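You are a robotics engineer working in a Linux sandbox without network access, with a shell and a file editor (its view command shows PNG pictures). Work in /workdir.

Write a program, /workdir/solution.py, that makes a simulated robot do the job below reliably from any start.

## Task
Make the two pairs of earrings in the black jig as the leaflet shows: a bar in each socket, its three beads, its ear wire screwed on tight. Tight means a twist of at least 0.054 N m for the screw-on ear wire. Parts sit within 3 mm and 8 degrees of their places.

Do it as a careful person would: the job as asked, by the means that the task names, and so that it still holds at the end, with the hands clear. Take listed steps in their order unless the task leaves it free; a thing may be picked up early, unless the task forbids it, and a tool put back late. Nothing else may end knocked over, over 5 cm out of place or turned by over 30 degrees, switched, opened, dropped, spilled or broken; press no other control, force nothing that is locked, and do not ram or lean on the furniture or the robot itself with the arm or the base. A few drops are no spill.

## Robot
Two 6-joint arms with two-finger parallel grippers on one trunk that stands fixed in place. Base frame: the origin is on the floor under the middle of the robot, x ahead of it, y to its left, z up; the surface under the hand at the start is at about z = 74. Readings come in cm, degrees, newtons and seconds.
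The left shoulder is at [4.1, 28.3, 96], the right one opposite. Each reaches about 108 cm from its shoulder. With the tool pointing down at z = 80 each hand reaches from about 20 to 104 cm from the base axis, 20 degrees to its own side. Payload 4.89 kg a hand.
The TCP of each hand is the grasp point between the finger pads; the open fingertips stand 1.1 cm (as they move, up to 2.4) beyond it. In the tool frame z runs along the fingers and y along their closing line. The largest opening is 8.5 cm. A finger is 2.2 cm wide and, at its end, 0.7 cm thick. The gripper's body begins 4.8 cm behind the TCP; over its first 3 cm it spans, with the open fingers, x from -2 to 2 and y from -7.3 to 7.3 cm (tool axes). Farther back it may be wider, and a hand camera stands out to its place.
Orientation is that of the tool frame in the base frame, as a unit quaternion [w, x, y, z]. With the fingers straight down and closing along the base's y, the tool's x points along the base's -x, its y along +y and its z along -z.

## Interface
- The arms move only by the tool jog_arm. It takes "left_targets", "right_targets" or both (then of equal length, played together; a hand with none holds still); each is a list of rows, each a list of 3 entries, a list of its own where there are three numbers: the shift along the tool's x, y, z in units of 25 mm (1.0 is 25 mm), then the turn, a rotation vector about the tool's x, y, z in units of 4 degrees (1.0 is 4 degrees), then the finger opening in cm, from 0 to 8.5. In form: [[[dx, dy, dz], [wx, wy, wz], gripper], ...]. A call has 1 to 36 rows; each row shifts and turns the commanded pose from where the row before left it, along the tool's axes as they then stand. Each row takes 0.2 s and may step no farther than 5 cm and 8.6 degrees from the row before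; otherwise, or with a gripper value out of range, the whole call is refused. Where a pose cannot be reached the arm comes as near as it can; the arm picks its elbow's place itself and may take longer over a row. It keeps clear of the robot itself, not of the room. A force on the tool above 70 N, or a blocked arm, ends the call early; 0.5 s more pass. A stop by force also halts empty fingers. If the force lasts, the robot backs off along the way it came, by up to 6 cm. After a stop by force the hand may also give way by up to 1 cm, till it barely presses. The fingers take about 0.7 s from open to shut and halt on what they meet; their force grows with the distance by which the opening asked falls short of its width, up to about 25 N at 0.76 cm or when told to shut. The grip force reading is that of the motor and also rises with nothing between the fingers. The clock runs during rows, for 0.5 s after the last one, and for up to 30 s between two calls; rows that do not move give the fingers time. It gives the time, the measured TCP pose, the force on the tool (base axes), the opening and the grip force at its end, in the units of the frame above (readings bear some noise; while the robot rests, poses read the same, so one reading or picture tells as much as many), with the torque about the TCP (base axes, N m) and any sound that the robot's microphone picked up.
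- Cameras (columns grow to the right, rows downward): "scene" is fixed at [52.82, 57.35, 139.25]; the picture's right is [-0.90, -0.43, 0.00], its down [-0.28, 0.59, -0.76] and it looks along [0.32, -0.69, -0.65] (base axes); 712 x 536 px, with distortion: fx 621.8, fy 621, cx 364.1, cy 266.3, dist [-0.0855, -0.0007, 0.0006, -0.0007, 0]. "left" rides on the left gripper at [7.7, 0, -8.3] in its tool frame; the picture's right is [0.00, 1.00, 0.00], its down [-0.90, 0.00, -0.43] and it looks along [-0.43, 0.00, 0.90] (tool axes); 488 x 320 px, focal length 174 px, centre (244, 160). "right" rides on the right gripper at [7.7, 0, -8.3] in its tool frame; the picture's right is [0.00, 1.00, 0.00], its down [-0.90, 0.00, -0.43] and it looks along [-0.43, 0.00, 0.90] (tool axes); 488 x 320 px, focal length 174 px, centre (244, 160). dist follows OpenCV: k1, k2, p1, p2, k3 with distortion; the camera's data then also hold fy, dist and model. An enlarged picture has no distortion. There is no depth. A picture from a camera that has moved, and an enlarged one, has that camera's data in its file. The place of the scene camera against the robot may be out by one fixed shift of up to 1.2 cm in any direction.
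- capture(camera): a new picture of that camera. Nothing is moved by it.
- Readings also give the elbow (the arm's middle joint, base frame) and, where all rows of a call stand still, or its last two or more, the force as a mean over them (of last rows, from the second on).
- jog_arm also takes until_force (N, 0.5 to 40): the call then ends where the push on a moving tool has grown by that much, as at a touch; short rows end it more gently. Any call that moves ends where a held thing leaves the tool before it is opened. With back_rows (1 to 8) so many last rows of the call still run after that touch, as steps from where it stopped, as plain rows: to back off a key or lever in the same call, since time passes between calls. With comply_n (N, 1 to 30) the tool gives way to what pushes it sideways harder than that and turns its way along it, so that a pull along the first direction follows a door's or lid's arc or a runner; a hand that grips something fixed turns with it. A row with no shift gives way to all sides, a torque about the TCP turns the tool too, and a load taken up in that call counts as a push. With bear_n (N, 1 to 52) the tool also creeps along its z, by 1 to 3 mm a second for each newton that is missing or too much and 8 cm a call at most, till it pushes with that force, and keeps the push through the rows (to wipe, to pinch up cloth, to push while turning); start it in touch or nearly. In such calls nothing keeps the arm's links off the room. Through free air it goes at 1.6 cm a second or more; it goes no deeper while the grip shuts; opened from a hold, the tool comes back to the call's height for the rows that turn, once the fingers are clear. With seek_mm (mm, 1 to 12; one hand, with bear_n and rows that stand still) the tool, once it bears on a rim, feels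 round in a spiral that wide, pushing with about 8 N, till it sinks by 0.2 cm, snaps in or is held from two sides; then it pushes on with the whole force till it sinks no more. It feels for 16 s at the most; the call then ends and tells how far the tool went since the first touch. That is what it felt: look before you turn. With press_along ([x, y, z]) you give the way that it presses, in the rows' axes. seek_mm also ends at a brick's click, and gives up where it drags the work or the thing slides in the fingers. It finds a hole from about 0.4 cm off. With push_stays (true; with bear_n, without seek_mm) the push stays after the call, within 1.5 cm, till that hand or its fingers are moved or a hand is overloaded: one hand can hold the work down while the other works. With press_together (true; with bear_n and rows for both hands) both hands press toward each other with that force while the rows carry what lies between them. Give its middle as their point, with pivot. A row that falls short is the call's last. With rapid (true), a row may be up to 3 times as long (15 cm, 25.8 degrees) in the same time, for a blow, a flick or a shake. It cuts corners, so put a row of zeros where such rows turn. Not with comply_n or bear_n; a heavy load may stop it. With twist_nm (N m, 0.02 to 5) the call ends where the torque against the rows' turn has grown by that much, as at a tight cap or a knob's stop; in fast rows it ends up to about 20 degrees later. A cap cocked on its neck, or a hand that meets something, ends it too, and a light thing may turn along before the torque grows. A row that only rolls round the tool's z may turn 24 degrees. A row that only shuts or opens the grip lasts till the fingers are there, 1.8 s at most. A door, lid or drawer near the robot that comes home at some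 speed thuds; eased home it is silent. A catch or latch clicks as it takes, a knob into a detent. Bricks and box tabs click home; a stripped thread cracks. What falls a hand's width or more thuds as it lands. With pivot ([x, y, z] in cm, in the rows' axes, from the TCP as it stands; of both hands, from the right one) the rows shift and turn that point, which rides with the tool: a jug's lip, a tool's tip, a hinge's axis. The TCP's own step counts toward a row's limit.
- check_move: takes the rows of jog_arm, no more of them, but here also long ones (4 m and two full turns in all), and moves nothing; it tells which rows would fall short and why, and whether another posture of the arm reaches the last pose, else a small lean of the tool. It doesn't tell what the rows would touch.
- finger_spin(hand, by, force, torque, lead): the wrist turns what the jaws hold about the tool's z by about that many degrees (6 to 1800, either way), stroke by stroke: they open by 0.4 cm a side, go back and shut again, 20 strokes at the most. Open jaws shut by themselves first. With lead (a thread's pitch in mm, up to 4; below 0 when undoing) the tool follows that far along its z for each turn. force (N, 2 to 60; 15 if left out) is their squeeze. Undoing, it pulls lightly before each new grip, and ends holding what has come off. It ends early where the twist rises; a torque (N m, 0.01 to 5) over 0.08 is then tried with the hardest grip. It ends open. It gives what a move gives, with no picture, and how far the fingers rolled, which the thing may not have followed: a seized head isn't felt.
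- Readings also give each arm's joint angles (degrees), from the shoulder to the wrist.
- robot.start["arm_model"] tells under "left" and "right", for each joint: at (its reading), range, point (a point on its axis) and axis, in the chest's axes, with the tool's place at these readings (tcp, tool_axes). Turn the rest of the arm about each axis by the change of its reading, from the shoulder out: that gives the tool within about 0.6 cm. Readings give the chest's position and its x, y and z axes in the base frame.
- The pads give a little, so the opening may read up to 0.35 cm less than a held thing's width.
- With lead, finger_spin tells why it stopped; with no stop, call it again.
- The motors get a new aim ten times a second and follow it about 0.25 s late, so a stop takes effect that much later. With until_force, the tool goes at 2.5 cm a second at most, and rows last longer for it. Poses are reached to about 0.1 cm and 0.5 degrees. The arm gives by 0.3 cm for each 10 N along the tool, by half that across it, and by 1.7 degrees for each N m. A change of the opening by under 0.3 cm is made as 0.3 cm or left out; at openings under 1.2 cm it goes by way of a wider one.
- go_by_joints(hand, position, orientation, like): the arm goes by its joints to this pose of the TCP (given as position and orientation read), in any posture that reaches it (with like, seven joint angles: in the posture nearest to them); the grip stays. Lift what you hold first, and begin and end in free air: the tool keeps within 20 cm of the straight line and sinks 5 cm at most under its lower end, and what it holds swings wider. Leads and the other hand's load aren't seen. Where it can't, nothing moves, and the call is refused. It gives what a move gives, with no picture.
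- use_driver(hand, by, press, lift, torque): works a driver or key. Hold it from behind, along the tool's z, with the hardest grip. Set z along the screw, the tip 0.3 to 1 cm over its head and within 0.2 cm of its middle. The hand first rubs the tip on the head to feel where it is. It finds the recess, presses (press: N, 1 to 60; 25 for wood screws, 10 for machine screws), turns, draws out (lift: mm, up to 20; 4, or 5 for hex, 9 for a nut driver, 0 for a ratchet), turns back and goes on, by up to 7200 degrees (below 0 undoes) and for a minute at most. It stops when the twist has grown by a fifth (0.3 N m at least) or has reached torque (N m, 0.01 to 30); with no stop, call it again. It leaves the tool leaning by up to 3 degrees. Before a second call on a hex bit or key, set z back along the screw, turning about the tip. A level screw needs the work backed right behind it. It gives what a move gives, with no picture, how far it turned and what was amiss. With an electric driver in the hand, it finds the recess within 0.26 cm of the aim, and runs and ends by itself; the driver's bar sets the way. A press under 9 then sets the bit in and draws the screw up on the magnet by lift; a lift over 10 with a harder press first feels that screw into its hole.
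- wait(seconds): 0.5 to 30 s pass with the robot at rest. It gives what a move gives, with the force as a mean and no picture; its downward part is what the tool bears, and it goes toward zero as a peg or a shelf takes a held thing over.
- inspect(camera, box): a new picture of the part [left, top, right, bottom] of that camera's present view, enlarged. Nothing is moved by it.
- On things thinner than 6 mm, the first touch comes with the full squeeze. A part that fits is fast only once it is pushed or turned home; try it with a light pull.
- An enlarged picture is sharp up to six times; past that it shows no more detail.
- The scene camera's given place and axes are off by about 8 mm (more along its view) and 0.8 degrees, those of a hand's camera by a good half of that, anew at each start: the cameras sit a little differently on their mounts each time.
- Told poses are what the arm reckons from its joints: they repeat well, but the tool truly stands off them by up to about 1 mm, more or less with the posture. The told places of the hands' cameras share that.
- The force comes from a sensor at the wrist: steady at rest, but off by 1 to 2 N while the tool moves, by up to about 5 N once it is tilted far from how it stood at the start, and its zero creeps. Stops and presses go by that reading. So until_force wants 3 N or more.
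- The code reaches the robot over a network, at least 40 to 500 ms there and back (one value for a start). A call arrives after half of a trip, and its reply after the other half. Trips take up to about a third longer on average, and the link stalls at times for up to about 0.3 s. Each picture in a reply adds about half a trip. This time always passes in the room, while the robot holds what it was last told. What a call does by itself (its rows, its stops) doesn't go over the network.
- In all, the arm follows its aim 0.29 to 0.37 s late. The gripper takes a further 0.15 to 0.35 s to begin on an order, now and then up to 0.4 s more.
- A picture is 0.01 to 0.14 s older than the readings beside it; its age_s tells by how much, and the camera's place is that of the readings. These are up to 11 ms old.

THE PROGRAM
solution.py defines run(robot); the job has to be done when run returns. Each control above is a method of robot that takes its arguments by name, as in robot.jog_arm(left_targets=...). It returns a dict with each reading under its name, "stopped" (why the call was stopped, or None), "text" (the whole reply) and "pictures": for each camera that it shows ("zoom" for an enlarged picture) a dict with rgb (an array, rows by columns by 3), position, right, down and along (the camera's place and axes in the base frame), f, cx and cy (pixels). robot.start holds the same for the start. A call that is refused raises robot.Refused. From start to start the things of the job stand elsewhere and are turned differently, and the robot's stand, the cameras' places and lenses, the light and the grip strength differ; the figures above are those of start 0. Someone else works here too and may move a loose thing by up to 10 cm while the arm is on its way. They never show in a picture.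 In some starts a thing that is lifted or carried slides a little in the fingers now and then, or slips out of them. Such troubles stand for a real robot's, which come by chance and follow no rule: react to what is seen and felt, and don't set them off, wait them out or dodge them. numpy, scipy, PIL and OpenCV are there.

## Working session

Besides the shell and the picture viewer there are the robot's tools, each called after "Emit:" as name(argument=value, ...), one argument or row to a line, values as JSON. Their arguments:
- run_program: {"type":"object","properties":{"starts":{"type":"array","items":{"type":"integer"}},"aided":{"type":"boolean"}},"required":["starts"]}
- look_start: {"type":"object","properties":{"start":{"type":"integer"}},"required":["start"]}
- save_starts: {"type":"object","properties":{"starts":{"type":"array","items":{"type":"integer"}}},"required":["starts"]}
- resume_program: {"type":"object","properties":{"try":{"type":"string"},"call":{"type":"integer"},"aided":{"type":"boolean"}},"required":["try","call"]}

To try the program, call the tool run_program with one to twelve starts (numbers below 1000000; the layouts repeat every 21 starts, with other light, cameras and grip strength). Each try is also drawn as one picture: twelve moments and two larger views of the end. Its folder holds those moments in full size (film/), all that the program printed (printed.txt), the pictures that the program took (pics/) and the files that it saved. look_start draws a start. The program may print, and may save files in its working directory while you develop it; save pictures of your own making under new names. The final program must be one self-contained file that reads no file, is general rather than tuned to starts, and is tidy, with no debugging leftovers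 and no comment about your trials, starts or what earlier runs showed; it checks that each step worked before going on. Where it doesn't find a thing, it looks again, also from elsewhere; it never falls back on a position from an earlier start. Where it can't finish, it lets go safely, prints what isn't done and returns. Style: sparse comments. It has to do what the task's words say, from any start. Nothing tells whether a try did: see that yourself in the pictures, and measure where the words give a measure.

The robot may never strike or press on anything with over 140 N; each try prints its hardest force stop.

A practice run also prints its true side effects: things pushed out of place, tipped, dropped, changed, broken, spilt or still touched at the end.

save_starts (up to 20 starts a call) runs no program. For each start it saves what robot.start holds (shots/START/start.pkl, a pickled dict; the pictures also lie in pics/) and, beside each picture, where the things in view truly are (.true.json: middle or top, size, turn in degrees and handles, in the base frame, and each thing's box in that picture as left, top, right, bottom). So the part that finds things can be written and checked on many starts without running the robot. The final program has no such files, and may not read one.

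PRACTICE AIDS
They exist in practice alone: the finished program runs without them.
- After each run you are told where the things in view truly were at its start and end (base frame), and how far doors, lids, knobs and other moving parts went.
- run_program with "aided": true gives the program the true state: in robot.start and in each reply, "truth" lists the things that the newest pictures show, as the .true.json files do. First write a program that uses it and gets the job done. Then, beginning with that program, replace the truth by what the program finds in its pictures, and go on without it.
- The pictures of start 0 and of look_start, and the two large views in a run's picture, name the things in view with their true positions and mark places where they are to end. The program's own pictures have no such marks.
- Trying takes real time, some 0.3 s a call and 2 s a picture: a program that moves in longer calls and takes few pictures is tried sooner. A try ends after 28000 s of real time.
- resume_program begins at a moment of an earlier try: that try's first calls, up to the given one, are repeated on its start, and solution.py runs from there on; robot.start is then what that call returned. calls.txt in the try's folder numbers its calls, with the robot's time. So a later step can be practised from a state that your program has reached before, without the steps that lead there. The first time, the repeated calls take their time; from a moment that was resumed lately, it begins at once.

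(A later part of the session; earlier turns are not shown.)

```bash
cd /workdir; cat src/d_shapes.py src/e_fit.py src/f_bench.py
```

```text
def ring(radius, z, sides=24, phase=0):
    return radius * heading(phase + np.arange(sides) * 360 / sides) + z * UP


def loop(radius, z, sides=16, facing=UP):
    points = ring(radius, z, sides)
    return np.vstack([points, points[:1]]), facing, 0


def chain(a, b, radius, spacing):
    """Balls (x, y, z, radius) along a line."""
    points = np.linspace(a, b, int(norm(np.subtract(a, b)) / spacing) + 2)
    return np.c_[points, np.full(len(points), radius)]


def attitudes(tilts, yaws, spins):
    return [turn([0, 0, yaw]) @ turn([0, tilt, 0]) @ turn([0, 0, spin]) for tilt, yaw, spin in product(tilts, yaws, spins)]


class Shape:
    """A part's edges: the outlines and creases of convex bodies, and lines (points, side they show from, offset)."""

    def __init__(self, bodies, lines=(), crease=16):
        edges = [(a, b, np.array([side, side]), True, offset) for line, side, offset in lines for a, b in zip(line, line[1:])]
        for body in map(np.vstack, bodies):
            hull = ConvexHull(body)
            for i, beside in enumerate(hull.neighbors):
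                for j in beside[beside > i]:
                    normals = hull.equations[[i, j], :3]
                    if angle(*normals) > 1:
                        edges.append((*body[np.intersect1d(*hull.simplices[[i, j]])], normals, angle(*normals) > crease, 0))
        rows = []
        for a, b, *rest in edges:
            count = max(round(norm(b - a) / .13), 1)
            rows += [(a + (k + .5) / count * (b - a), (b - a) / count, *rest) for k in range(count)]
        self.points, self.steps, self.normals, self.sharp, self.offsets = map(np.array, zip(*rows))

    def height(self, R):
        """How far its centre is above the floor that it rests on."""
        return -(self.points @ R[2]).min()

    def seen(self, view, centre, R):
        """The edges in view: their points, pixels, normals in the picture and lengths."""
        facing = self.normals @ (R.T @ (view.p - centre)) >= (self.normals * self.points[:, None]).sum(-1)
        shown = facing.any(1) & (self.sharp | ~facing.all(1))
        points = self.points[shown] @ R.T + centre
        pixels = view.pixel(points)
        steps = view.pixel(points + self.steps[shown] @ R.T) - pixels
        normals, scale = unit(steps)[:, ::-1] * [-1, 1], view.scale(centre)
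        return points, pixels + scale * self.offsets[shown, None] * normals, normals, norm(steps) / scale


@dataclass(eq=False)
class Kind:
    shape: Shape
    balls: np.ndarray
    lying: list
    width: float
    spins: range
    grips: range
    either_way: bool
    sure: float

    @property
    def standing(self):
        return attitudes([0], [0], self.spins)


HOOK = np.array([(x, 0, z) for x, z in [(0, 1.27), *((.475 - .475 * c, 2.04 + .475 * s) for c, s, _ in heading(
    np.arange(0, 181, 18))), (.89, 1.37), (.95, 1.11), (1.12, .88)]])
BEAD = Kind(
    Shape([[ring(r, s * z, 8, phase) for r, z, phase in ((.8, .235, 0), (.61, .52, 22.5), (.37, .79, 0)) for s in (1, -1)]],
          [loop(.19, s * .79, 8, s * UP) for s in (1, -1)], crease=5),
    np.array([(0, 0, 0, .82)]), attitudes([25, 45, 57, 70, 90], range(0, 360, 8), [0, 22.5]),
    width=1.5, spins=range(0, 45, 6), grips=range(22, 360, 45), either_way=True, sure=.55)
RONDELLE = Kind(
    Shape([[ring(.61, .38), ring(.61, -.38)]], [loop(r, s * z, 16, s * UP) for r, z in ((.255, .39), (.165, .31)) for s in (1, -1)]),
    np.array([(0, 0, 0, .66)]), attitudes([25, 45, 90], range(0, 360, 15), [0]),
    width=1.2, spins=range(1), grips=range(0, 360, 15), either_way=True, sure=.77)
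WIRE = Kind(
    Shape([[ring(.6, -.45), ring(.6, .44), ring(.13, .745)]], [(HOOK, np.zeros(3), side * .03) for side in (1, -1)]),
    np.vstack([(0, 0, 0, .72), np.c_[HOOK, np.full(len(HOOK), .08)], (0, 0, 1.65, .08), (.92, 0, 1.7, .08)]),
    attitudes([66, 78, 90, 100], range(0, 360, 6), [80, -80]) + attitudes([90], range(0, 360, 6), range(120, 241, 30)),
    width=1.2, spins=range(0, 360, 10), grips=range(0, 360, 180), either_way=False, sure=.63)
BAR = Kind(
    Shape([[ring(.7, -.55, 6), ring(.7, .35, 6), ring(.45, .55, 6)], [ring(.105, .55), ring(.105, 5.05)]]),
    np.vstack([(0, 0, 0, .85), chain((0, 0, 1), (0, 0, 5), .12, .3)]),
    attitudes([90, 97], range(0, 360, 4), [0, 30]),
    width=.2, spins=range(0, 60, 10), grips=range(0, 360, 15), either_way=False, sure=.64)
ON_FLOOR, IN_PLACE, IN_FINGERS = np.diag([9, 9, .06]), np.diag([.12, .12, .06]), np.diag([.045, .1, .13])
SOCKET = Shape([], [loop(1.055, 0, 36), loop(.75, 0, 6)])
KINDS = dict(bar=BAR, pink=BEAD, purple=BEAD, teal=BEAD, rondelle=RONDELLE, wire=WIRE)


@dataclass(eq=False)
class Part:
    """A part, in the jig's frame or, while it is held, in the tool's. Till it is seen from close, its turn is a guess."""
    name: str
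    centre: np.ndarray
    R: np.ndarray
    seen: bool = False

    @property
    def kind(self):
        return KINDS[self.name]

    def balls(self):
        return np.c_[self.kind.balls[:, :3] @ self.R.T + self.centre, self.kind.balls[:, 3]]

    def into(self, pose):
        return Part(self.name, pose.R.T @ (self.centre - pose.p), pose.R.T @ self.R)

    def out_of(self, pose):
        return Part(self.name, pose.R @ self.centre + pose.p, pose.R @ self.R)


def edge_field(view, point, width):
    """Each pixel's edge direction as a doubled angle, evened out in strength and spread over width."""
    image = np.log(view.image + 25)
    gx, gy = (cv2.Sobel(image, -1, *axis, scale=1 / 8) for axis in ((1, 0), (0, 1)))
    xx, yy, xy = ((a * b).sum(-1) * view.clear for a, b in ((gx, gx), (gy, gy), (gx, gy)))
    field = np.dstack([xx - yy, 2 * xy]) / (.6 * blur(xx + yy, 2.5) + .4 * (xx + yy) + 1.5e-4)[..., None]
    field[[0, -1]] = field[:, [0, -1]] = 0
    return blur(field, max(width * view.scale(point), .6))


def edge_strength(field, pixels, normals):
    along = sample(field, pixels)
    return along[..., 0] * (normals[:, 0] ** 2 - normals[:, 1] ** 2) + along[..., 1] * 2 * normals[:, 0] * normals[:, 1]


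def scan(shape, view, field, centre, R, shifts):
    """The mean edge strength at the best of the shifted places, and that place."""
    _, pixels, normals, lengths = shape.seen(view, centre, R)
    places = centre + shifts @ view.across(centre)
    scores = edge_strength(field, pixels + (view.pixel(places) - view.pixel(centre))[:, None], normals) @ lengths
    return scores.max() / lengths.sum(), places[scores.argmax()]


def settle(shape, views, fields, centres, R, floor, stiffness):
    """Draws the shape onto the edges, with one turn for all views and a place for each."""
    centres, size = np.array(centres), 3 + 2 * len(views)
    for reach in (.1, .08, .06, .045, .035, .03):
        rows, pulls = [block_diag(stiffness, .3 * np.eye(size - 3))], [np.zeros(size)]
        for k, (view, field) in enumerate(zip(views, fields)):
            if floor is not None:
                centres[k] = view.on_level(view.pixel(centres[k]), floor + shape.height(R))
            points, pixels, normals, lengths = shape.seen(view, centres[k], R)
            offsets = np.linspace(-2, 2, 17) * reach
            probes = pixels + view.scale(centres[k]) * offsets[:, None, None] * normals
            off, strength = snap(edge_strength(field, probes, normals).T, offsets, reach)
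            weight = np.sqrt(lengths / (1 + (2 * off / reach) ** 2)) * strength.clip(0, 1)
            push = np.c_[normals, -(normals * (pixels - view.centre)).sum(1) / view.f] @ view.R.T
            row = np.zeros((len(points), size))
            row[:, :3], row[:, 3 + 2 * k:5 + 2 * k] = np.cross(points - centres[k], push), push @ view.across(centres[k]).T
            rows.append(row * weight[:, None])
            pulls.append(off * weight)
        step = np.linalg.lstsq(np.vstack(rows), np.concatenate(pulls), rcond=None)[0]
        R = turn(np.degrees(step[:3])) @ R
        centres += [shift @ view.across(centre) for view, centre, shift in zip(views, centres, step[3:].reshape(-1, 2))]
    shares = []
    for view, field, centre in zip(views, fields, centres):
        _, pixels, normals, lengths = shape.seen(view, centre, R)
        in_sight = max((sample(view.clear, pixels) * view.shows(pixels, 0)) @ lengths, .6 * lengths.sum())
        shares.append(np.clip(edge_strength(field, pixels, normals) / .4, -1, 1) @ lengths / in_sight)
    return np.mean(shares), centres, R


def disc(radius):
    steps = np.linspace(-radius, radius, 2 * int(radius / .09) + 3)
    return np.array([point for point in product(steps, steps) if norm(point) < 1.05 * radius])


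def fit_shape(shape, views, near, radius, turns, slack, floor, stiffness):
    """Finds the shape within radius of near; gives a score, its centre and its turn.

    What the views leave open is taken from near and the floor, which may be out by the columns of slack."""
    coarse, fine = ([edge_field(view, near, width) for view in views] for width in (.05, .015))
    wide, narrow = disc(radius), disc(.17)

    def resting(R):
        return near if floor is None else np.r_[near[:2], floor + shape.height(R)]

    found = sorted(((*scan(shape, views[0], coarse[0], resting(R), R, wide), R) for R in turns), key=lambda f: -f[0])
    better = []
    for _, centre, R in found[:60]:
        if floor is not None:
            centre = views[0].on_level(views[0].pixel(centre), resting(R)[2])
        scores, centres = zip(*(scan(shape, view, field, centre, R, narrow) for view, field in zip(views, coarse)))
        better.append((np.mean(scores), centres, R))
    score, centres, R = max((settle(shape, views, fine, centres, R, floor, stiffness)
                             for _, centres, R in sorted(better, key=lambda f: -f[0])[:8]), key=lambda f: f[0])
    rows = [view.across(centre) / .02 for view, centre in zip(views, centres)] + [np.linalg.inv(slack)]
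    pulls = [row @ centre for row, centre in zip(rows, [*centres, resting(R)])]
    return score, np.linalg.lstsq(np.vstack(rows), np.concatenate(pulls), rcond=None)[0], R


def fit_part(kind, views, near, radius, slack, floor, expected, others, margin):
    """Fits a part with the expected tilt, unless one of the other turns suits the pictures better by the margin."""
    axis = expected[0][:, 2]
    found = fit_shape(kind.shape, views, near, radius, expected, slack, floor, 8 * np.eye(3) - 7.85 * np.outer(axis, axis))
    if others:
        other = fit_shape(kind.shape, views, near, radius, others, slack, floor, .15 * np.eye(3))
        if other[0] > found[0] + margin:
            return other
    return found


def floor_at(point):
    x, y = np.asarray(point)[..., 0], np.asarray(point)[..., 1]
    on_tray = (x > TRAY_FRONT) & (x < TRAY_BACK) & (abs(y) < TRAY_SIDE)
    return np.select([(abs(x) < JIG_HALF[0]) & (abs(y) < JIG_HALF[1]), on_tray], [JIG_TOP, TRAY], TABLE)


def spots(view, middle, half):
    """Where something small stands out from the floor near middle, the plainest first."""
    x, y = np.meshgrid(*(m + np.arange(-h - 2, h + 2, .1) for m, h in zip(middle, half)), indexing='ij')
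    grid = np.stack([x, y, 0 * x], -1)
    grid[..., 2] = floor_at(grid) + .6
    pixels = view.pixel(grid)
    image = sample(view.image, pixels)
    grounds = [median_filter(image, size, mode='mirror') for size in ((41, 1, 1), (1, 41, 1))]
    odd = np.min([abs(image - ground).sum(-1) / (ground.sum(-1) + 60) for ground in grounds], 0)
    size = blur(np.clip(odd / .15, 0, 1) ** 2 * sample(view.clear, pixels) * view.shows(pixels), 3.5)
    peaks = (size == maximum_filter(size, 9)) & (size > .27) & (abs(grid[..., :2] - middle[:2]) < half).all(-1)
    return grid[peaks][np.argsort(-size[peaks])]


def colour_at(view, point):
    """The colour of the bead at the point; None if there is no bead."""
    mean = sample(view.image, view.pixel(point + disc(.45) @ view.across(point))).mean(0)
    hue, saturation, _ = cv2.cvtColor(mean[None, None], cv2.COLOR_RGB2HSV)[0, 0]
    return next((name for name in HUES if abs(wrap(hue - HUES[name])) < 30 and saturation > .24), None)


def rims(inset, z):
    """Points along the tray's four sides."""
    front, back, side = TRAY_FRONT + inset, TRAY_BACK - inset, TRAY_SIDE - inset
    ends = [(front, -side, z), (front, side, z), (back, side, z), (back, -side, z)]
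    return [np.linspace(a, b, 150) for a, b in zip(ends, np.roll(ends, 1, 0))]


def furniture():
    """The tray's rim and pegs, the jig and the room that the leaflet may take, as balls."""
    balls = [np.c_[rim, np.full(len(rim), .27)] for rim in rims(.25, RIM - .25)]
    balls += [chain((*peg, TRAY + .2), (*peg, TRAY + .5), .12, 1) for peg in PEGS]
    balls += [chain((x, -9.4, JIG_TOP - .4), (x, 9.4, JIG_TOP - .4), .4, .7) for x in np.linspace(-2.6, 2.6, 6)]
    balls += [np.c_[ring(.85, -.2, 12) + (0, y, 0), np.full(12, .22)] for y in SOCKETS]
    balls += [chain((14 + h / 2, -29, TABLE + h), (14 + h / 2, 29, TABLE + h), 1.5, 2) for h in range(0, 27, 2)]
    return np.vstack(balls)


def gap(pose, opening, balls, load=None):
    """How near the hand, or the part in it, comes to any of the balls."""
    local = (balls[:, :3] - pose.p) @ pose.R
    near = norm(local - [0, 0, -8]) < 18 + balls[:, 3]
    local, boxes = local[near], hand_boxes(opening)[:, :, None]
    folded = np.c_[local[:, 0], abs(local[:, 1]), local[:, 2]]
    gaps = norm(np.maximum(np.maximum(boxes[:, 0] - folded, folded - boxes[:, 1]), 0))
    if load:
        held = load.balls()[:, None]
        gaps = np.vstack([gaps, norm(local - held[..., :3]) - held[..., 3]])
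    return np.min(gaps - balls[near, 3], initial=9)


class Bench:
    """The arms, the parts, and the ways that the hands can take among them."""

    def __init__(self, arms):
        self.arms, self.fixed = arms, furniture()
        self.loose = [Part('bar', np.array([*place, TRAY + .55]), np.eye(3)) for place in HOLDERS]
        self.stacks, self.tight, self.in_doubt = [[] for _ in SOCKETS], set(), False

    def parts(self):
        return self.loose + sum(self.stacks, [])

    def other(self, arm):
        return self.arms[arm is self.arms[0]]

    def nearest_arm(self, point):
        return min(self.arms, key=lambda arm: apart(point, arm.base))

    def balls(self, without=()):
        return np.vstack([self.fixed] + [part.balls() for part in self.parts() if part not in without])

    def allows(self, arm, pose):
        """Whether the arm reaches the pose, with its links and its camera clear."""
        _, roll, bend, line = arm.solve(pose)
        camera = pose.p + pose.R @ CAMERA
        return (LEAST_BEND < bend < 148 and abs(roll) < 170 and camera[2] > floor_at(camera) + 2
                and line[:, 2].min() > TABLE + 10 and norm(line[:, None] - self.fixed[::3, :3]).min() > 8)

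    def travel(self, arm, goal):
        """Goes up, across and down, as low as is clear."""
        other = self.other(arm)
        balls = np.vstack([self.balls(), chain(other.p - 6 * other.R[:, 2], other.p - 22 * other.R[:, 2], 5, 3)])
        start, goal, opening = arm.pose, arm.solve(goal)[0], max(arm.grip, arm.opening)

        def clear(a, b, margin):
            count = int(max(norm(b.p - a.p), abs(b.yaw - a.yaw) / 8)) + 2
            way = (a.toward(b, s) for s in np.linspace(0, 1, count))
            return all(gap(pose, opening, balls, arm.load) > margin and arm.reaches(pose, 2) for pose in way)

        leaving, arriving = (min(gap(pose, opening, balls, arm.load) - .1, 1) for pose in (start, goal))
        for rise in (0, 1.5, 3, 5, 7, 9, 12, 15, 18, 22, 26):
            level = min(start.p[2], goal.p[2]) + rise
            a, b = (arm.within_reach(pose.at_height(level)) if level > pose.p[2] else pose for pose in (start, goal))
            if clear(a, b, 1.2) and (a is start or clear(start, a, leaving)) and (b is goal or clear(b, goal, arriving)):
                stops = [pose for pose in (a, b) if pose not in (start, goal)]
                return arm.go(*stops, goal, settle=1, brisk=not arm.load)
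        raise Trouble('the hand has no clear way')

    def park(self, arm):
        if norm(arm.p - arm.home.p) > 1:
            self.travel(arm, arm.home)

    def look(self, arm, point, span, distance, yaw, tilt=0, aside=12):
        """A picture of the point from a free pose, in which it lies so many degrees aside of the fingers' way."""
        balls = self.balls()
        for back, extra in product(range(0, 13, 3), range(0, 50, 4)):
            in_tool = CAMERA + (distance + back) * turn([0, -aside, 0]) @ UP
            pose = Pose.holding(point, in_tool, yaw, tilt * heading(yaw) + extra * arm.outward(point))
            if arm.reaches(pose):
                if self.allows(arm, pose) and gap(pose, arm.grip, balls) > 1.5:
                    self.park(self.other(arm))
                    self.travel(arm, pose)
                    return arm.inspect(point, span)
                distance += .7
        return None
```

```bash
cd /workdir; cat src/g_find.py src/h_plan.py
```

```text
def find_jig(robot):
    """The jig in the base frame, to a centimetre or two."""
    for camera in ('scene', 'left', 'right', 'scene'):
        score, jig = search_jig(View(robot.capture(camera=camera)['pictures'][camera]))
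        if score > .14:
            return jig
    raise Trouble('the jig was not found')


def locate_jig(bench, arm):
    for swing in (0, 40, -40):
        view = bench.look(arm, np.zeros(3), 34, 27, bearing(-arm.base) + swing, 8)
        if view:
            found, _, agree = fit_jig([view], arm.fix, False)
            if agree > .6:
                return arm.adopt(found)
    raise Trouble('the jig was not recognised from close')


def relocate(bench):
    """Finds the jig anew, in case it was pushed."""
    for arm in bench.arms:
        bench.park(arm)
    jig = find_jig(arm.robot)
    for arm in bench.arms:
        found = Frame(arm.jig.local(jig.origin) * [1, 1, 0], wrap(jig.yaw - arm.jig.yaw))
        if norm(found.origin) > 3.5 or abs(found.yaw) > 9:
            arm.adopt(found)
    for arm in bench.arms:
        locate_jig(bench, arm)


def calibrate(bench, arm):
    """Learns how the hand's camera sits on its mount, from views of the jig all round."""
    for _ in range(3):
        locate_jig(bench, arm)
        views = []
        for distance, swing, tilt in ((19, 45, 0), (23, 95, 5), (20, 20, 35), (17, 0, 15), (20, -45, 15), (23, -95, 5), (24, 0, 0)):
            views.append(bench.look(arm, np.zeros(3), 21, distance, bearing(-arm.base) + swing, tilt))
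        found, fix, agree = fit_jig([view for view in views if view], arm.fix, True)
        if agree > .8 and sum(map(bool, views)) >= 4:
            arm.fix = fix
            arm.adopt(found)
            note('cal', arm.name, arm.jig.origin, round(arm.jig.yaw, 2), fix, round(agree, 2), origin=arm.jig.origin, yaw=arm.jig.yaw, fix=fix)  #DBG
            return
    raise Trouble('the hand camera could not be calibrated')


def upright(R):
    return turn([0, 0, bearing(R[:, 0])])


def examine(bench, near, guess=None):
    """Looks from above and aslant; gives the part that lies there, or None."""
    arm = bench.nearest_arm(near)
    ahead = bearing(arm.outward(near))
    floors = set(floor_at(near + ring(.8, 0, 4)))
    for yaw in (ahead + np.clip(arm.pose.yaw - ahead, -50, 50), ahead + 90):
        views = [bench.look(arm, near, 6 if guess in HUES else 11, 17, yaw, 0, aside) for aside in (3, 28)]
        views, doubt = [view for view in views if view], 0
        if not views:
            continue
        colour = colour_at(views[0], near)
        suspects = {guess, *missing(bench)} & set(SILVER)
        for name in [colour] if colour else sorted(SILVER, key=lambda name: name != guess):
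            kind = KINDS[name]
            if kind is BAR:
                if name not in suspects:
                    continue
                for view, rim in product(views, map(np.vstack, zip(rims(0, TABLE), rims(.25, RIM), rims(.6, TRAY)))):
                    view.hide(rim[apart(rim, near) < 8], 5)
            score, centre, R = max((fit_part(kind, views, near, .8 if colour else 1.4, ON_FLOOR, floor, kind.standing, kind.lying, .09)
                                    for floor in floors), key=lambda found: found[0])
            note('  ex', name, round(score, 2), centre, round(angle(R[:, 2], UP)), quiet=True)  #DBG
            if score > (min(kind.sure, .66) if suspects == {name} else kind.sure):
                return Part(name, centre, R @ turn([180 * (kind.either_way and R[2, 2] < 0), 0, 0]), True)
            doubt = max(doubt, score / kind.sure)
        if doubt < .75:
            break
    return None


def missing(bench):
    wanted = [name for names, _ in STEPS for name in names]
    for part in bench.parts():
        if part.name in wanted:
            wanted.remove(part.name)
    return wanted


def register(bench, part):
    if part:
        bench.loose = [other for other in bench.loose if apart(part.centre, other.centre) > .7] + [part]


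def survey(bench, near=None, thorough=False):
    """Looks over the tray and the table round it, from near outward, till no part is missing."""
    inner = [(x, y) for k, y in enumerate((-28, -9.3, 9.3, 28)) for x in (6, -6, -19)[::(-1) ** k]]
    outer = [(x, y) for y in (-46, 46) for x in (6, -6, -19)] + [(-32, y) for y in (28, 9.3, -9.3, -28)]
    if near is not None:
        inner.sort(key=lambda cell: apart(near[:2], cell))
    rounds = [(inner, 0)] + [(outer, 0), (inner, 150), (inner, -70)] * thorough
    for cell, yaw in ((np.array([*cell, TRAY]), yaw) for cells, yaw in rounds for cell in cells):
        if not missing(bench):
            return
        arm = bench.nearest_arm(cell)
        view = bench.look(arm, cell, 40 if yaw else 32, 25, yaw, 0, 10)
        if view is None:
            continue
        for part in bench.parts():
            if part not in bench.loose or part.kind is BAR:
                view.hide(part.kind.shape.points @ part.R.T + part.centre, 8)
        for y in SOCKETS:
            view.hide(np.vstack([ring(1.1, 0), ring(1.1, JIG_TOP)]) + (0, y, 0), 2)
        for place in spots(view, cell, (7.5, 10.3)):
            known = np.vstack([(0, 0, 99, 0)] + [part.balls() for part in bench.loose])
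            beyond = place[0] > TRAY_BACK + 1.5 and abs(place[1]) < 27
            fixed = (abs(place[:2]) < (3.5, 10.2)).all() or min(apart(HOLDERS, place[:2])) < 1.5
            if beyond or fixed and not thorough or (norm(known[:, :3] - place) - known[:, 3]).min() < .6:
                continue
            colour = colour_at(view, place)
            if colour:
                part = Part(colour, place + .2 * UP, np.eye(3))
            else:
                part = examine(bench, place) if thorough or set(SILVER) & set(missing(bench)) else None
            note('spot', place[:2], colour, part and part.name, quiet=True)  #DBG
            if part and all(apart(part.centre, other.centre) > .7 for other in bench.loose):
                bench.loose.append(part)


def leaning(point, in_tool, yaw, tilt):
    return Pose.holding(point, in_tool, yaw, tilt * heading(yaw))


def top_up(held):
    """A held bead with the end that faces the hand counted as its top."""
    return Part(held.name, held.centre, held.R @ turn([180 * (held.kind.either_way and held.R[2, 2] > 0), 0, 0]))


def erecting(held, point, yaw):
    """The pose in which the held part stands upright at the point."""
    axis = Pose(point, yaw).R @ held.R[:, 2]
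    return Pose.holding(point, held.centre, yaw, unit(axis * [1, 1, 0]) * angle(axis, UP))


def place_of(step, socket):
    return np.array([0, SOCKETS[socket], STEPS[step][1]])


def slide(step):
    """How far a part goes down from where it meets the socket, or the bar's tip."""
    return (.55 if step == 0 else BAR_TIP + KINDS[STEPS[step][0][0]].shape.height(np.eye(3))) - STEPS[step][1]


def crowding(room):
    return 5 * max(.55 - room, 0)


def placing(bench, arm, held, socket, near_yaw=None):
    """The best pose in which the held part sits in its place, as (cost, pose); None if there is none."""
    step, held = len(bench.stacks[socket]), top_up(held)
    seat, balls = place_of(step, socket), bench.balls(bench.stacks[socket])
    level = erecting(held, seat, 0)
    if norm(level.lean) > 58:
        return None
    # The bar's hexagon has to match the socket's, and the first bead's flats face along the row for the hand that will hold it.
    phase, period = ((0, 60), (22.5, 45), (0, 15))[min(step, 2)]
    first = phase - bearing(held.out_of(level).R[:, 0])
    best = None
    for yaw in first + np.arange(0, 360, period):
        pose = erecting(held, seat, yaw)
        if bench.allows(arm, pose) and arm.reaches(pose.moved((slide(step) + .9) * UP), LEAST_BEND - 3):
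            pose, roll, bend, _ = arm.solve(pose)
            room = gap(pose, held.kind.width + 1.4, balls)
            cost = crowding(room) + abs(roll) / 400 + max(20 - bend, 0) / 15 + (norm(level.lean) / 45) ** 2 + max(-level.lean[0], 0) / 90
            cost += 0 if near_yaw is None else abs(pose.yaw - near_yaw) / 20
            if room > .2 and (best is None or cost < best[0]):
                best = cost, pose
    return best


@dataclass
class Grasp:
    cost: float
    arm: Arm
    pose: Pose
    width: float
    opening: float
    seat: Pose = None


def holds_on(part):
    """Where the fingers can close on a part, as (point, yaws, width, how far off the pads' middle the point may be).

    All but the first only serve to lay it elsewhere."""
    kind, axis, both = part.kind, part.R[:, 2], np.array([0, 180])
    if axis[2] > .96:
        yield part.centre + 3 * axis * (kind is BAR), bearing(part.R[:, 0]) + np.array(kind.grips), kind.width, .8
        return
    yield part.centre + 1.7 * axis * (kind is BAR), bearing(axis) + both, kind.width, .8
    points = kind.shape.points @ part.R.T + part.centre
    for yaw in bearing(axis) + np.arange(42, 140, 12):
        depths = points @ heading(yaw + 90)
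        a, b = points[depths > depths.max() - .03].mean(0), points[depths < depths.min() + .03].mean(0)
        skew = abs((a - b) @ heading(yaw))
        if angle(unit(a - b), heading(yaw + 90)) < 24 and skew < 1.3:
            yield np.r_[(a + b)[:2] / 2, min(a[2], b[2])], yaw + both, np.ptp(depths), .92 - skew / 2
    if kind is WIRE:
        yield part.centre + part.R @ (.475, 0, 1.9), bearing(axis) + both, 1.05, .8


def grasps(bench, part, point, yaws, width, leeway):
    """The ways to close the fingers on that point, as (least cost, Grasp), the handiest first."""
    floor = floor_at(part.centre)
    floor = max(floor + np.clip(part.centre[2] - part.kind.shape.height(part.R) - floor, -.15, .15), floor_at(point) - .15)
    tip, ways = FINGERTIP - max(width - 1.3, 0) ** 2 / 30, []
    for tilt, edge, depth in product((0, 6, 12, 20, 28, 36, 45, 52), (0, .62 * leeway, leeway), (.6, .45, .32, .2, .08)):
        lean = np.radians(tilt)
        low = point[2] - floor - depth * np.cos(lean) - (1.1 - edge) * np.sin(lean)
        if low > .13 and (part.R[2, 2] > .96 or depth > .15):
            cost = (tilt / 45) ** 2 + tilt / 90 + .9 * edge + .3 / (depth + .1) * (.6 - depth)
            ways += [(cost + .3 * (side > 0 < tilt), side * tilt, (side * edge, 0, tip - depth))
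                     for side in ((1, -1) if tilt or edge else (1,))]
    balls, outline = bench.balls([part]), part.kind.shape.points[::3] @ part.R.T + part.centre
    balls, outline = balls[apart(balls[:, :3], part.centre) < 26], np.c_[outline, np.zeros(len(outline))]
    for least, tilt, in_tool in sorted(ways):
        for arm, yaw in product(bench.arms, yaws):
            pose = leaning(point, in_tool, yaw, tilt)
            if not arm.reaches(pose.moved(hover_height(part) * UP), LEAST_BEND - 3):
                continue
            if part.kind is WIRE and gap(pose, width + .3, outline) < .13:
                continue
            room, opening = max((min(gap(pose, width + slack, balls), slack / 1.8), width + slack) for slack in (1.3, .9, .5))
            room = min(room, gap(pose, width, balls) + .03)
            if room > .06 and bench.allows(arm, pose):
                pose, roll, bend, _ = arm.solve(pose)
                cost = least + crowding(room) + abs(roll) / 400 + max(20 - bend, 0) / 15 + apart(point, arm.base) / 40 - 1.2
                yield least, Grasp(cost, arm, pose, width, max(opening, 1.3))


def hover_height(part):
    return 3.6 if part.kind in (BAR, WIRE) and part.R[2, 2] > .9 else 2.6


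def plan(bench, part, socket, tried):
    """The best grasp from which the part can go straight to its place, or else any that can lay it elsewhere."""
    direct, any_way, known = None, None, {}
    for rank, hold in enumerate(holds_on(part)):
        for least, grasp in grasps(bench, part, *hold):
            if direct and (rank or least + .3 > direct.cost):
                return direct
            if rank and any_way and least > any_way.cost:
                break
            grasp.cost += bool(rank) + 2 * (part.kind is WIRE and grasp.width < WIRE.width)
            grasp.cost += 2 * sum(apart(grasp.pose.p, old.p) < 1.5 and abs(wrap(grasp.pose.yaw - old.yaw, 180)) < 20 for old in tried)
            if any_way is None or grasp.cost < any_way.cost:
                any_way = grasp
            if rank or direct and grasp.cost > direct.cost:
                continue
            held = part.into(grasp.pose)
            key = grasp.arm, *np.round(top_up(held).R[:, 2], 1), part.kind is BAR and round(bearing(held.R[:, 0]) % 60 / 4)
            if key not in known:
                known[key] = placing(bench, grasp.arm, held, socket)
            if known[key] and (direct is None or grasp.cost + known[key][0] < direct.cost):
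                direct = replace(grasp, cost=grasp.cost + known[key][0], seat=known[key][1])
    return direct or any_way


def dragging(bench, part):
    """The arm, the pose and the way by which shut fingertips can draw a hemmed-in part into the open."""
    balls, own = bench.balls([part]), part.balls()[:, None]
    balls = balls[apart(balls[:, :3], part.centre) < 26]

    def room(by):
        return min((norm(own[..., :3] + by - balls[:, :3]) - own[..., 3] - balls[:, 3]).min(), 1.2)

    way = max(1.8 * heading(np.arange(0, 360, 15)), key=lambda way: room(.2 * way) + room(.5 * way) + room(way))
    top, options = part.centre + (part.kind.shape.height(part.R) - .1) * UP, []
    for arm, yaw, (tilt, edge) in product(bench.arms, range(0, 360, 15), ((0, 0), (0, .7), (0, -.7), (12, .9), (24, .9))):
        pose = leaning(top, (edge, 0, FINGERTIP), yaw, tilt)
        clear = min(gap(pose, 0, balls), gap(pose.moved(way), 0, balls))
        if clear > .05 and all(bench.allows(arm, pose.moved(by)) for by in (way, 2 * UP)):
            pose, roll, _, _ = arm.solve(pose)
            cost = crowding(clear + .3) + tilt / 12 + abs(edge) + abs(roll) / 400 + apart(top, arm.base) / 80
            options.append((cost - abs(pose.R[:, 0] @ way) / 6, arm, pose))
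    if not options:
        raise LookupError(f'the {part.name} cannot be grasped')
    return *min(options, key=lambda option: option[0])[1:], way


def laying(bench, arm, held, tilt):
    """A pose that lays the held part on a free patch of the tray, its top toward the robot."""
    balls = bench.balls()
    toward_robot = bearing(bench.arms[0].base + bench.arms[1].base)
    options = []
    for x, y, yaw in product((-7, -9.5, -12), np.arange(-9, 10, 3), range(0, 360, 20)):
        part = held.out_of(leaning((x, y, 0), held.centre, yaw, tilt))
        part.centre[2] = TRAY + part.kind.shape.height(part.R)
        pose = leaning(part.centre, held.centre, yaw, tilt)
        if bench.allows(arm, pose):
            room = min(gap(pose, arm.opening + 1.6, balls) + 1.5, (apart(balls[:, :3], part.centre) - balls[:, 3]).min(), 4.5)
            astray = abs(wrap(bearing(part.R[:, 2]) - toward_robot)) / 60 * (part.R[2, 2] < .9)
            options.append((room - astray - abs(arm.solve(pose)[1]) / 200 - abs(y) / 30, pose))
    if not options:
        raise Trouble('there is nowhere to lay the part')
    return max(options, key=lambda option: option[0])[1]
```

```bash
cd /workdir; cat src/i_handle.py src/j_screw.py src/k_run.py
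```

```text
def near_turns(part):
    """The part's own turn, and those that a slight roll about its axis would give."""
    rolls = range(-20, 21, 10) if part.kind in (WIRE, BAR) else range(-18, 25, 6) if part.kind is BEAD else [0]
    return [part.R @ turn([0, 0, roll]) for roll in rolls]


def span(part):
    """The middle and the width of a picture that shows the whole part."""
    return part.centre + part.R[:, 2] * {BAR: 1.5, WIRE: 1}.get(part.kind, 0), 8 if part.kind in (BAR, WIRE) else 5.5


def recheck(arm, part, turns=None, others=(), radius=.4, view=None, slack=IN_PLACE):
    """Looks at a part where it should be; gives a score and the part as seen."""
    view = view or arm.inspect(*span(part))
    score, centre, R = fit_part(part.kind, [view], part.centre, radius, slack, None, turns or near_turns(part), others, .06)
    note('  re', part.name, round(score, 2), centre - part.centre, round(angle(R[:, 2], part.R[:, 2])), part=(part.name, part.centre, part.R), found=(centre, R), quiet=True)  #DBG
    return score, Part(part.name, centre, R, True)


def holds(arm):
    return arm.opening > .03


def review_load(arm):
    """Sees how the part lies in the fingers; tells whether it is there, and has not slid too far to be placed."""
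    part = arm.load.out_of(arm.pose)
    cocks = (-10, 0, 10) if part.kind in (RONDELLE, BEAD) else (0,)
    others = [turn(arm.R @ [cock, pitch, 0]) @ R for cock, pitch, R in product(cocks, range(-32, 33, 8), near_turns(part))]
    score, seen = recheck(arm, part, others=others * (part.kind is not BAR), radius=.9, slack=arm.R @ IN_FINGERS)
    note('held', round(score, 2), seen.into(arm.pose).centre - arm.load.centre, np.degrees(seen.into(arm.pose).R[:2, 2] - arm.load.R[:2, 2]), quiet=True)  #DBG
    if score > .42:
        arm.load = seen.into(arm.pose)
    return score > .42 and norm(seen.centre - part.centre) < .2 and angle(seen.R[:, 2], part.R[:, 2]) < 17


def pick(bench, part, grasp):
    arm = grasp.arm
    bench.park(bench.other(arm))
    arm.grip = grasp.opening
    bench.travel(arm, grasp.pose.moved(hover_height(part) * UP))
    score, seen = recheck(arm, part)
    part.seen = False
    if score < .8 * part.kind.sure:
        raise Trouble(f'the {part.name} is not where it was')
    goal, part.centre = grasp.pose.moved(seen.centre - part.centre), seen.centre
    arm.go(goal.moved(1.4 * UP), settle=1)
    arm.trim(goal.p + 1.4 * UP)
    if arm.feel((goal.p[2] - arm.p[2]) * UP, step=.25):
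        blocked = arm.p[2] > goal.p[2] + .3
        arm.shift((hover_height(part) if blocked else .12) * UP)
        if blocked:
            raise Trouble(f'a finger met something on its way to the {part.name}')
    arm.set_grip(0)
    note('grip', part.name, arm.name, arm.opening, arm.p - goal.p, quiet=True)  #DBG
    least = .7 * grasp.width - .03 if grasp.seat else .03
    if not least < arm.opening < grasp.width + .22 or apart(arm.p, goal.p) > .3:
        arm.set_grip(grasp.opening)
        arm.shift(hover_height(part) * UP)
        raise Trouble(f'the fingers did not close on the {part.name}')
    bench.loose.remove(part)
    arm.load = part.into(arm.pose)
    arm.load.centre[1] = part.into(goal).centre[1]
    arm.load.centre[2] -= .1 * part.kind.either_way
    arm.go(arm.pose.moved(hover_height(part) * UP))


def drag(bench, part):
    arm, pose, way = dragging(bench, part)
    bench.park(bench.other(arm))
    arm.grip = 0
    bench.travel(arm, pose.moved(2 * UP))
    arm.trim(pose.p + 2 * UP)
    if arm.feel(-2.4 * UP, 3):
        note('drag', part.name, arm.name, arm.p - pose.p, way, arm.force)  #DBG
        arm.shift(way, .3, bear_n=4)
        note('dragged', arm.p - pose.p, arm.force, arm.reply['stopped'])  #DBG
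        part.centre = part.centre + way / 2
    part.seen = False
    arm.shift(2.5 * UP)
    arm.grip = 3


def let_go(arm):
    """Opens, draws back along the fingers, and gives the part as it was left."""
    part, arm.load = arm.load.out_of(arm.pose), None
    arm.set_grip(arm.opening + (1.6 if part.kind is WIRE else 1.3))
    back = arm.pose.moved(-1.5 * arm.R[:, 2])
    top = max(part.balls()[:, 2].max(), BAR_TIP if (abs(part.centre[:2]) < JIG_HALF).all() else TABLE)
    arm.go(back, arm.within_reach(back.at_height(max(back.p[2] + .5, top + FINGERTIP + .7))), settle=1)
    return part


def lay_down(bench, arm, tilt):
    pose = laying(bench, arm, arm.load, tilt)
    bench.travel(arm, pose.moved(2.5 * UP))
    arm.shift(-1.5 * UP)
    arm.feel(-1.5 * UP)
    bench.loose.append(let_go(arm))


def sight_target(bench, arm, socket):
    """A score, and how far from its due place this camera sees the socket or the top of its stack."""
    stack, mouth = bench.stacks[socket], np.array([0, SOCKETS[socket], 0])
    for part in stack[:-3:-1]:
        view = arm.inspect(*span(part))
        view.hide(arm.load.kind.shape.points @ (arm.R @ arm.load.R).T + arm.load.out_of(arm.pose).centre, 2)
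        score, seen = recheck(arm, part, view=view)
        if score > .5 or part is stack[-2:][0]:
            return score, seen.centre - part.centre
    score, centre, _ = fit_shape(SOCKET, [arm.inspect(mouth, 5.5)], mouth, .4, [np.eye(3)], IN_PLACE, None, 8 * np.eye(3))
    note('  socket', round(score, 2), centre - mouth, quiet=True)  #DBG
    return score, centre - mouth


def push_home(arm, seat, way):
    """Lowers the held part gently, and more firmly once it is on the bar; tells whether it may be let go."""
    touched, entered = arm.feel(-1.1 * UP, 4, .08), way - (.7 if way > 1 else .35)
    for force, step in ((6, .25), (10, .1)):
        short = arm.p[2] - seat.p[2]
        note('  push', touched, round(short, 2), arm.force, quiet=True)  #DBG
        if short > .3 and (short < entered or not touched):
            touched = arm.feel(-(short + .8) * UP, force, step)
    short = arm.p[2] - seat.p[2]
    note('push', arm.load.name, touched, round(short, 2), (arm.p - seat.p)[:2], arm.force, quiet=touched and abs(short) < .2)  #DBG
    if not holds(arm):
        raise Trouble('the part left the fingers')
    if touched and abs(short) < min(way / 2, .3):
        return True
    if short > entered:
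        return False
    place = arm.load.out_of(seat).centre
    return review_load(arm) and apart(arm.load.out_of(arm.pose).centre, place) < .3


def insert(bench, arm, socket, seat):
    """Takes the held part to its place and pushes it home; tells whether it went there."""
    step = len(bench.stacks[socket])
    way = slide(step)
    for ahead, aside in ((0, 0), (1, 0), (-1, 0), (0, 1), (0, -1), (1.7, 0), (-1.7, 0)):
        if apart(arm.p, seat.p) < 1 and arm.p[2] < seat.p[2] + way + 1:
            arm.shift((seat.p[2] + way + .9 - arm.p[2]) * UP)
        else:
            bench.travel(arm, seat.moved((way + .9) * UP))
        found = review_load(arm) and placing(bench, arm, arm.load, socket, arm.pose.yaw)
        score, offset = sight_target(bench, arm, socket)
        bench.in_doubt = score < .4
        if bench.in_doubt or not found:
            return False
        seat = found[1].moved(offset)
        nudge = (.07 if step == 0 else .12) * (ahead * heading(seat.yaw) + aside * heading(seat.yaw + 90))
        start = seat.moved(nudge + (way + .3) * UP)
        if angle(start.R[:, 2], arm.R[:, 2]) > 4:
            arm.go(start.moved(.6 * UP))
        arm.go(start, settle=1)
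        arm.trim(start.p)
        if push_home(arm, seat, way):
            part = let_go(arm)
            bench.stacks[socket].append(Part(part.name, place_of(step, socket), upright(part.R)))
            return True
    arm.shift((seat.p[2] + way + .9 - arm.p[2]) * UP)
    bench.in_doubt = True
    return False


def confirm(bench, arm, socket):
    """Checks that the stack's top part sits in its place, from another side too if in doubt; else takes it off the list."""
    top = bench.stacks[socket][-1]
    askew = attitudes([10, 20], range(0, 360, 45), top.kind.spins[::2]) if top.kind is BAR else ()
    for yaw in (None, 0, 60, -60):
        view = arm.inspect(*span(top)) if yaw is None else bench.look(arm, *span(top), 17, yaw, 25, 10)
        if view:
            score, seen = recheck(arm, top, top.kind.standing, askew, view=view)
            if score > .78 * top.kind.sure and norm(seen.centre - top.centre) < .25 and seen.R[2, 2] > .99:
                top.R = upright(seen.R)
                return True
    bench.stacks[socket].pop()
    return False


def supply(bench, name, socket):
    """A loose part of that name, seen from close."""
    place = np.array([0, SOCKETS[socket], 0])
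    for _ in range(8):
        if name not in [part.name for part in bench.loose]:
            survey(bench, place, thorough=True)
        choice = [part for part in bench.loose if part.name == name]
        if not choice:
            break
        part = min(choice, key=lambda part: norm(part.centre - place - (0, 3 * place[1], 0)))
        if part.seen:
            return part
        found = examine(bench, part.centre, name)
        bench.loose.remove(part)
        register(bench, found)
        if not found or found.name != name:
            note('not there', name, part.centre)  #DBG
            survey(bench, part.centre)
    raise LookupError(f'no {name} is to be found')


def add_part(bench, socket):
    name, tried = STEPS[len(bench.stacks[socket])][0][socket], []
    for _ in range(8):
        part = supply(bench, name, socket)
        grasp = plan(bench, part, socket, tried)
        if grasp is None:
            drag(bench, part)
            continue
        arm, tilt = grasp.arm, grasp.pose.lean @ heading(grasp.pose.yaw)
        note('plan', name, socket, arm.name, part.centre, f'lies {angle(part.R[:, 2], UP):.0f} tilt {tilt:.0f}', part.into(grasp.pose).centre, grasp.opening, f'{grasp.cost:.1f}', grasp.seat and (round(grasp.seat.yaw), round(norm(grasp.seat.lean))), 't', arm.reply['time_s'], quiet=bool(grasp.seat))  #DBG
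        try:
            pick(bench, part, grasp)
            if grasp.seat and insert(bench, arm, socket, grasp.seat):
                if confirm(bench, arm, socket):
                    return
                raise Trouble(f'the {name} did not stay in its place')
            note('LAY DOWN', name, socket)  #DBG
            lay_down(bench, arm, tilt)
            if bench.in_doubt:
                relocate(bench)
                bench.in_doubt = False
                if bench.stacks[socket] and not confirm(bench, arm, socket):
                    return
        except Trouble:
            note('TROUBLE', name, socket, _tb.format_exc().splitlines()[-1], arm.reply['stopped'], arm.opening)  #DBG
            tried.append(grasp.pose)
            if arm.load:
                arm.set_grip(0)
                if holds(arm):
                    lay_down(bench, arm, tilt)
            arm.load, hand = None, arm.p
            if name in missing(bench):
                register(bench, examine(bench, part.centre, name))
            survey(bench, hand)
    raise LookupError(f'the {name} would not go into its place')


def bracing(socket, yaw=0):
    return leaning((0, SOCKETS[socket], STEPS[1][1]), (.2, 0, 1.8), yaw, 57)


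def turning(socket, yaw, lean):
    return Pose.holding((0, SOCKETS[socket], STEPS[4][1]), (0, 0, FINGERTIP - .5), yaw, lean)


def roles(bench, socket):
    """The arm that turns the ear wire, the lean that it needs to reach it, and the arm that holds the bar."""
    options = []
    for arm, lean in product(bench.arms, np.arange(0, 6, .5)):
        pose = turning(socket, bearing(-arm.base), lean * arm.outward(place_of(4, socket)))
        if arm.reaches(pose, LEAST_BEND) and bench.allows(bench.other(arm), bracing(socket)):
            options.append((lean - min(arm.solve(pose)[2], 40) / 100 + (arm.base[0] < bench.other(arm).base[0] - 30), arm, pose.lean))
    if not options:
        raise LookupError('the arms do not reach the earring')
    _, arm, lean = min(options, key=lambda option: option[0])
    return arm, lean, bench.other(arm)


def brace(bench, arm, socket):
    """Takes the first bead by its flats, since the socket alone would let the earring spin."""
    pose, bead = bracing(socket), bench.stacks[socket][1]
    arm.grip = 3
    bench.travel(arm, pose.moved([-3.5, 0, 1]))
    score, seen = recheck(arm, bead, BEAD.standing)
    if score < .35:
        raise Trouble('the first bead is not in its place')
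    pose = arm.solve(pose.moved((seen.centre - bead.centre) * [0, .5, 0]))[0]
    arm.go(pose.moved([-1.5, 0, 0]), pose, settle=1)
    arm.trim(pose.p)
    arm.set_grip(0)
    note('brace', arm.name, arm.opening, arm.force, arm.squeeze, round(bearing(seen.R[:, 0])), quiet=True)  #DBG
    if not 1.3 < arm.opening < 1.7:
        raise Trouble('the fingers did not close on the first bead')


def take_cap(bench, arm, socket, lean):
    """Brings the open fingers down round the ear wire's cap, with room in the wrist for half a turn."""
    wire = bench.stacks[socket][-1]

    def pose():
        yaw = bearing(wire.R[:, 0])
        level, roll, _, _ = arm.solve(turning(socket, yaw, lean))
        return turning(socket, level.yaw - roll + np.clip(wrap(roll - 97, 180) + 97, 25, 169), lean)

    arm.grip = 2.7
    bench.travel(arm, arm.within_reach(pose().moved(5 * UP)))
    score, seen = recheck(arm, wire, WIRE.standing)
    if score < .42:
        raise Trouble('the ear wire is not on its bar')
    wire.R = upright(seen.R)
    goal = pose()
    arm.go(arm.within_reach(goal.moved(3.4 * UP)), goal.moved(1.2 * UP), settle=1)
    arm.trim(goal.p + 1.2 * UP)
    if arm.feel(-1.2 * UP, step=.3):
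        raise Trouble('a finger met the ear wire')


def rolling(arm, by, rate):
    count = int(abs(by) / rate) + 1
    return [((0, 0, 0), (0, 0, by / count), arm.grip)] * count


def seated(arm, zero, twist):
    """Turns on in small steps; tells whether the ear wire stands up to that twist."""
    for _ in range(5):
        note('  twist', round(arm.twist - zero, 3), arm.opening, round(arm.pose.yaw), arm.reply['stopped'] and arm.reply['stopped'][:17], quiet=True)  #DBG
        if not arm.reply['stopped'] and arm.twist - zero > (twist if arm.opening < 1.3 else TIGHT):
            return True
        arm.jog(rolling(arm, 5.5, 3) + arm.still(2))
    return False


def screw(arm, quick_strokes):
    """Turns the ear wire in half turns, which keep its hook between the pads, till it is tight."""
    for stroke in range(22):
        zero, end = arm.twist, arm.pose.yaw - 180
        arm.set_grip(0)
        if not 1 < arm.opening < 1.5:
            raise Trouble('the fingers are not on the cap')
        twist = np.clip(.006 * arm.squeeze, 1.5 * TIGHT, 3 * TIGHT)
        while arm.pose.yaw > end + 4:
            ran = arm.jog(rolling(arm, arm.pose.yaw - end, 21 if stroke < quick_strokes else 6) + arm.still(2), twist_nm=twist)
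            note('  stroke', stroke, ran, round(arm.twist - zero, 3), round(zero, 2), arm.opening, arm.force, quiet=True)  #DBG
            if (not ran or arm.twist - zero > twist) and seated(arm, zero, twist):
                note('tight', stroke, round(end + 180 - arm.pose.yaw), round(arm.twist - zero, 3), arm.opening, 't', arm.reply['time_s'])  #DBG
                return
            if arm.opening > 1.5 or not arm.reaches(arm.pose, 0):
                raise Trouble('the cap slips in the fingers')
        arm.grip = 2.7
        if not arm.jog(arm.still() + rolling(arm, -180, 23) + arm.still(2)):
            raise Trouble('the hand was stopped while screwing')
    raise Trouble('the ear wire does not get tight')


def tighten(bench, socket, quick_strokes):
    arm, lean, helper = roles(bench, socket)
    wire = bench.stacks[socket][-1]
    if norm(arm.p - arm.home.p) > 1 and arm.p[2] < 11:
        bench.park(arm)
    hook = None
    try:
        brace(bench, helper, socket)
        take_cap(bench, arm, socket, lean)
        hook = bearing(wire.R[:, 0]) - arm.pose.yaw
        screw(arm, quick_strokes)
    finally:
        if arm.p[2] < 9:
            arm.set_grip(2.7)
            arm.go(arm.within_reach(arm.pose.moved(6 * UP)))
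        if hook is not None:
            wire.R = turn([0, 0, arm.pose.yaw + hook])
            # Screwing has dragged the bar to the end of its play in the socket.
            helper.go(helper.solve(bracing(socket, 7).moved(helper.p - bracing(socket).p))[0], settle=1)
        if apart(helper.p, wire.centre) < 3:
            helper.set_grip(3)
            helper.go(helper.pose.moved([-3.5, 0, 1]))
    return arm


def finish(bench, socket, quick_strokes):
    try:
        if confirm(bench, tighten(bench, socket, quick_strokes), socket):
            bench.tight.add(socket)
    except Trouble:
        note('TROUBLE tighten', socket, _tb.format_exc()[-120:])  #DBG
        relocate(bench)
        confirm(bench, bench.nearest_arm(np.zeros(3)), socket)


def withdraw(bench):
    """Lays down what is still held and takes both hands clear."""
    for arm in sorted(bench.arms, key=lambda arm: -arm.p[2]):
        try:
            if arm.load:
                lay_down(bench, arm, 0)
            bench.park(arm)
        except (Trouble, arm.robot.Refused):
            arm.set_grip(3)
            arm.shift(-8 * arm.R[:, 2], until_force=10)


def assemble(bench):
    """Takes the leaflet's steps in order, going back where a part is found to have left its place."""
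    for _ in range(32):
        unfinished = [socket for socket in range(len(SOCKETS)) if socket not in bench.tight]
        unfinished = [socket for socket in unfinished if socket in ONLY]  #DBG
        if not unfinished:
            return
        socket = min(unfinished, key=lambda socket: min(len(bench.stacks[socket]), len(STEPS) - 1))
        fresh = len(bench.stacks[socket]) < len(STEPS)
        if fresh:
            add_part(bench, socket)
        if len(bench.stacks[socket]) == len(STEPS):
            finish(bench, socket, FREE_STROKES if fresh else 0)
    raise LookupError('too many tries failed')


def undone(bench):
    for socket in range(len(SOCKETS)):
        if not bench or socket not in bench.tight:
            parts = [names[socket] for names, _ in STEPS[len(bench.stacks[socket]) if bench else 0:]]
            yield f'earring {socket + 1}: ' + ', '.join(parts + ['tightening'])


def run(robot):
    bench = None
    try:
        jig = find_jig(robot)
        bench = Bench([Arm(robot, name, jig) for name in ('left', 'right')])
        for arm in bench.arms:
            calibrate(bench, arm)
        survey(bench)
        note('survey', 'missing', missing(bench), 't', bench.arms[0].reply['time_s'])  #DBG
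        assemble(bench)
    except (Trouble, LookupError, robot.Refused) as trouble:
        note(_tb.format_exc()[-700:])  #DBG
        print(f'Stopped because {trouble}. Not done:', '; '.join(undone(bench)))
    if bench:
        withdraw(bench)
```

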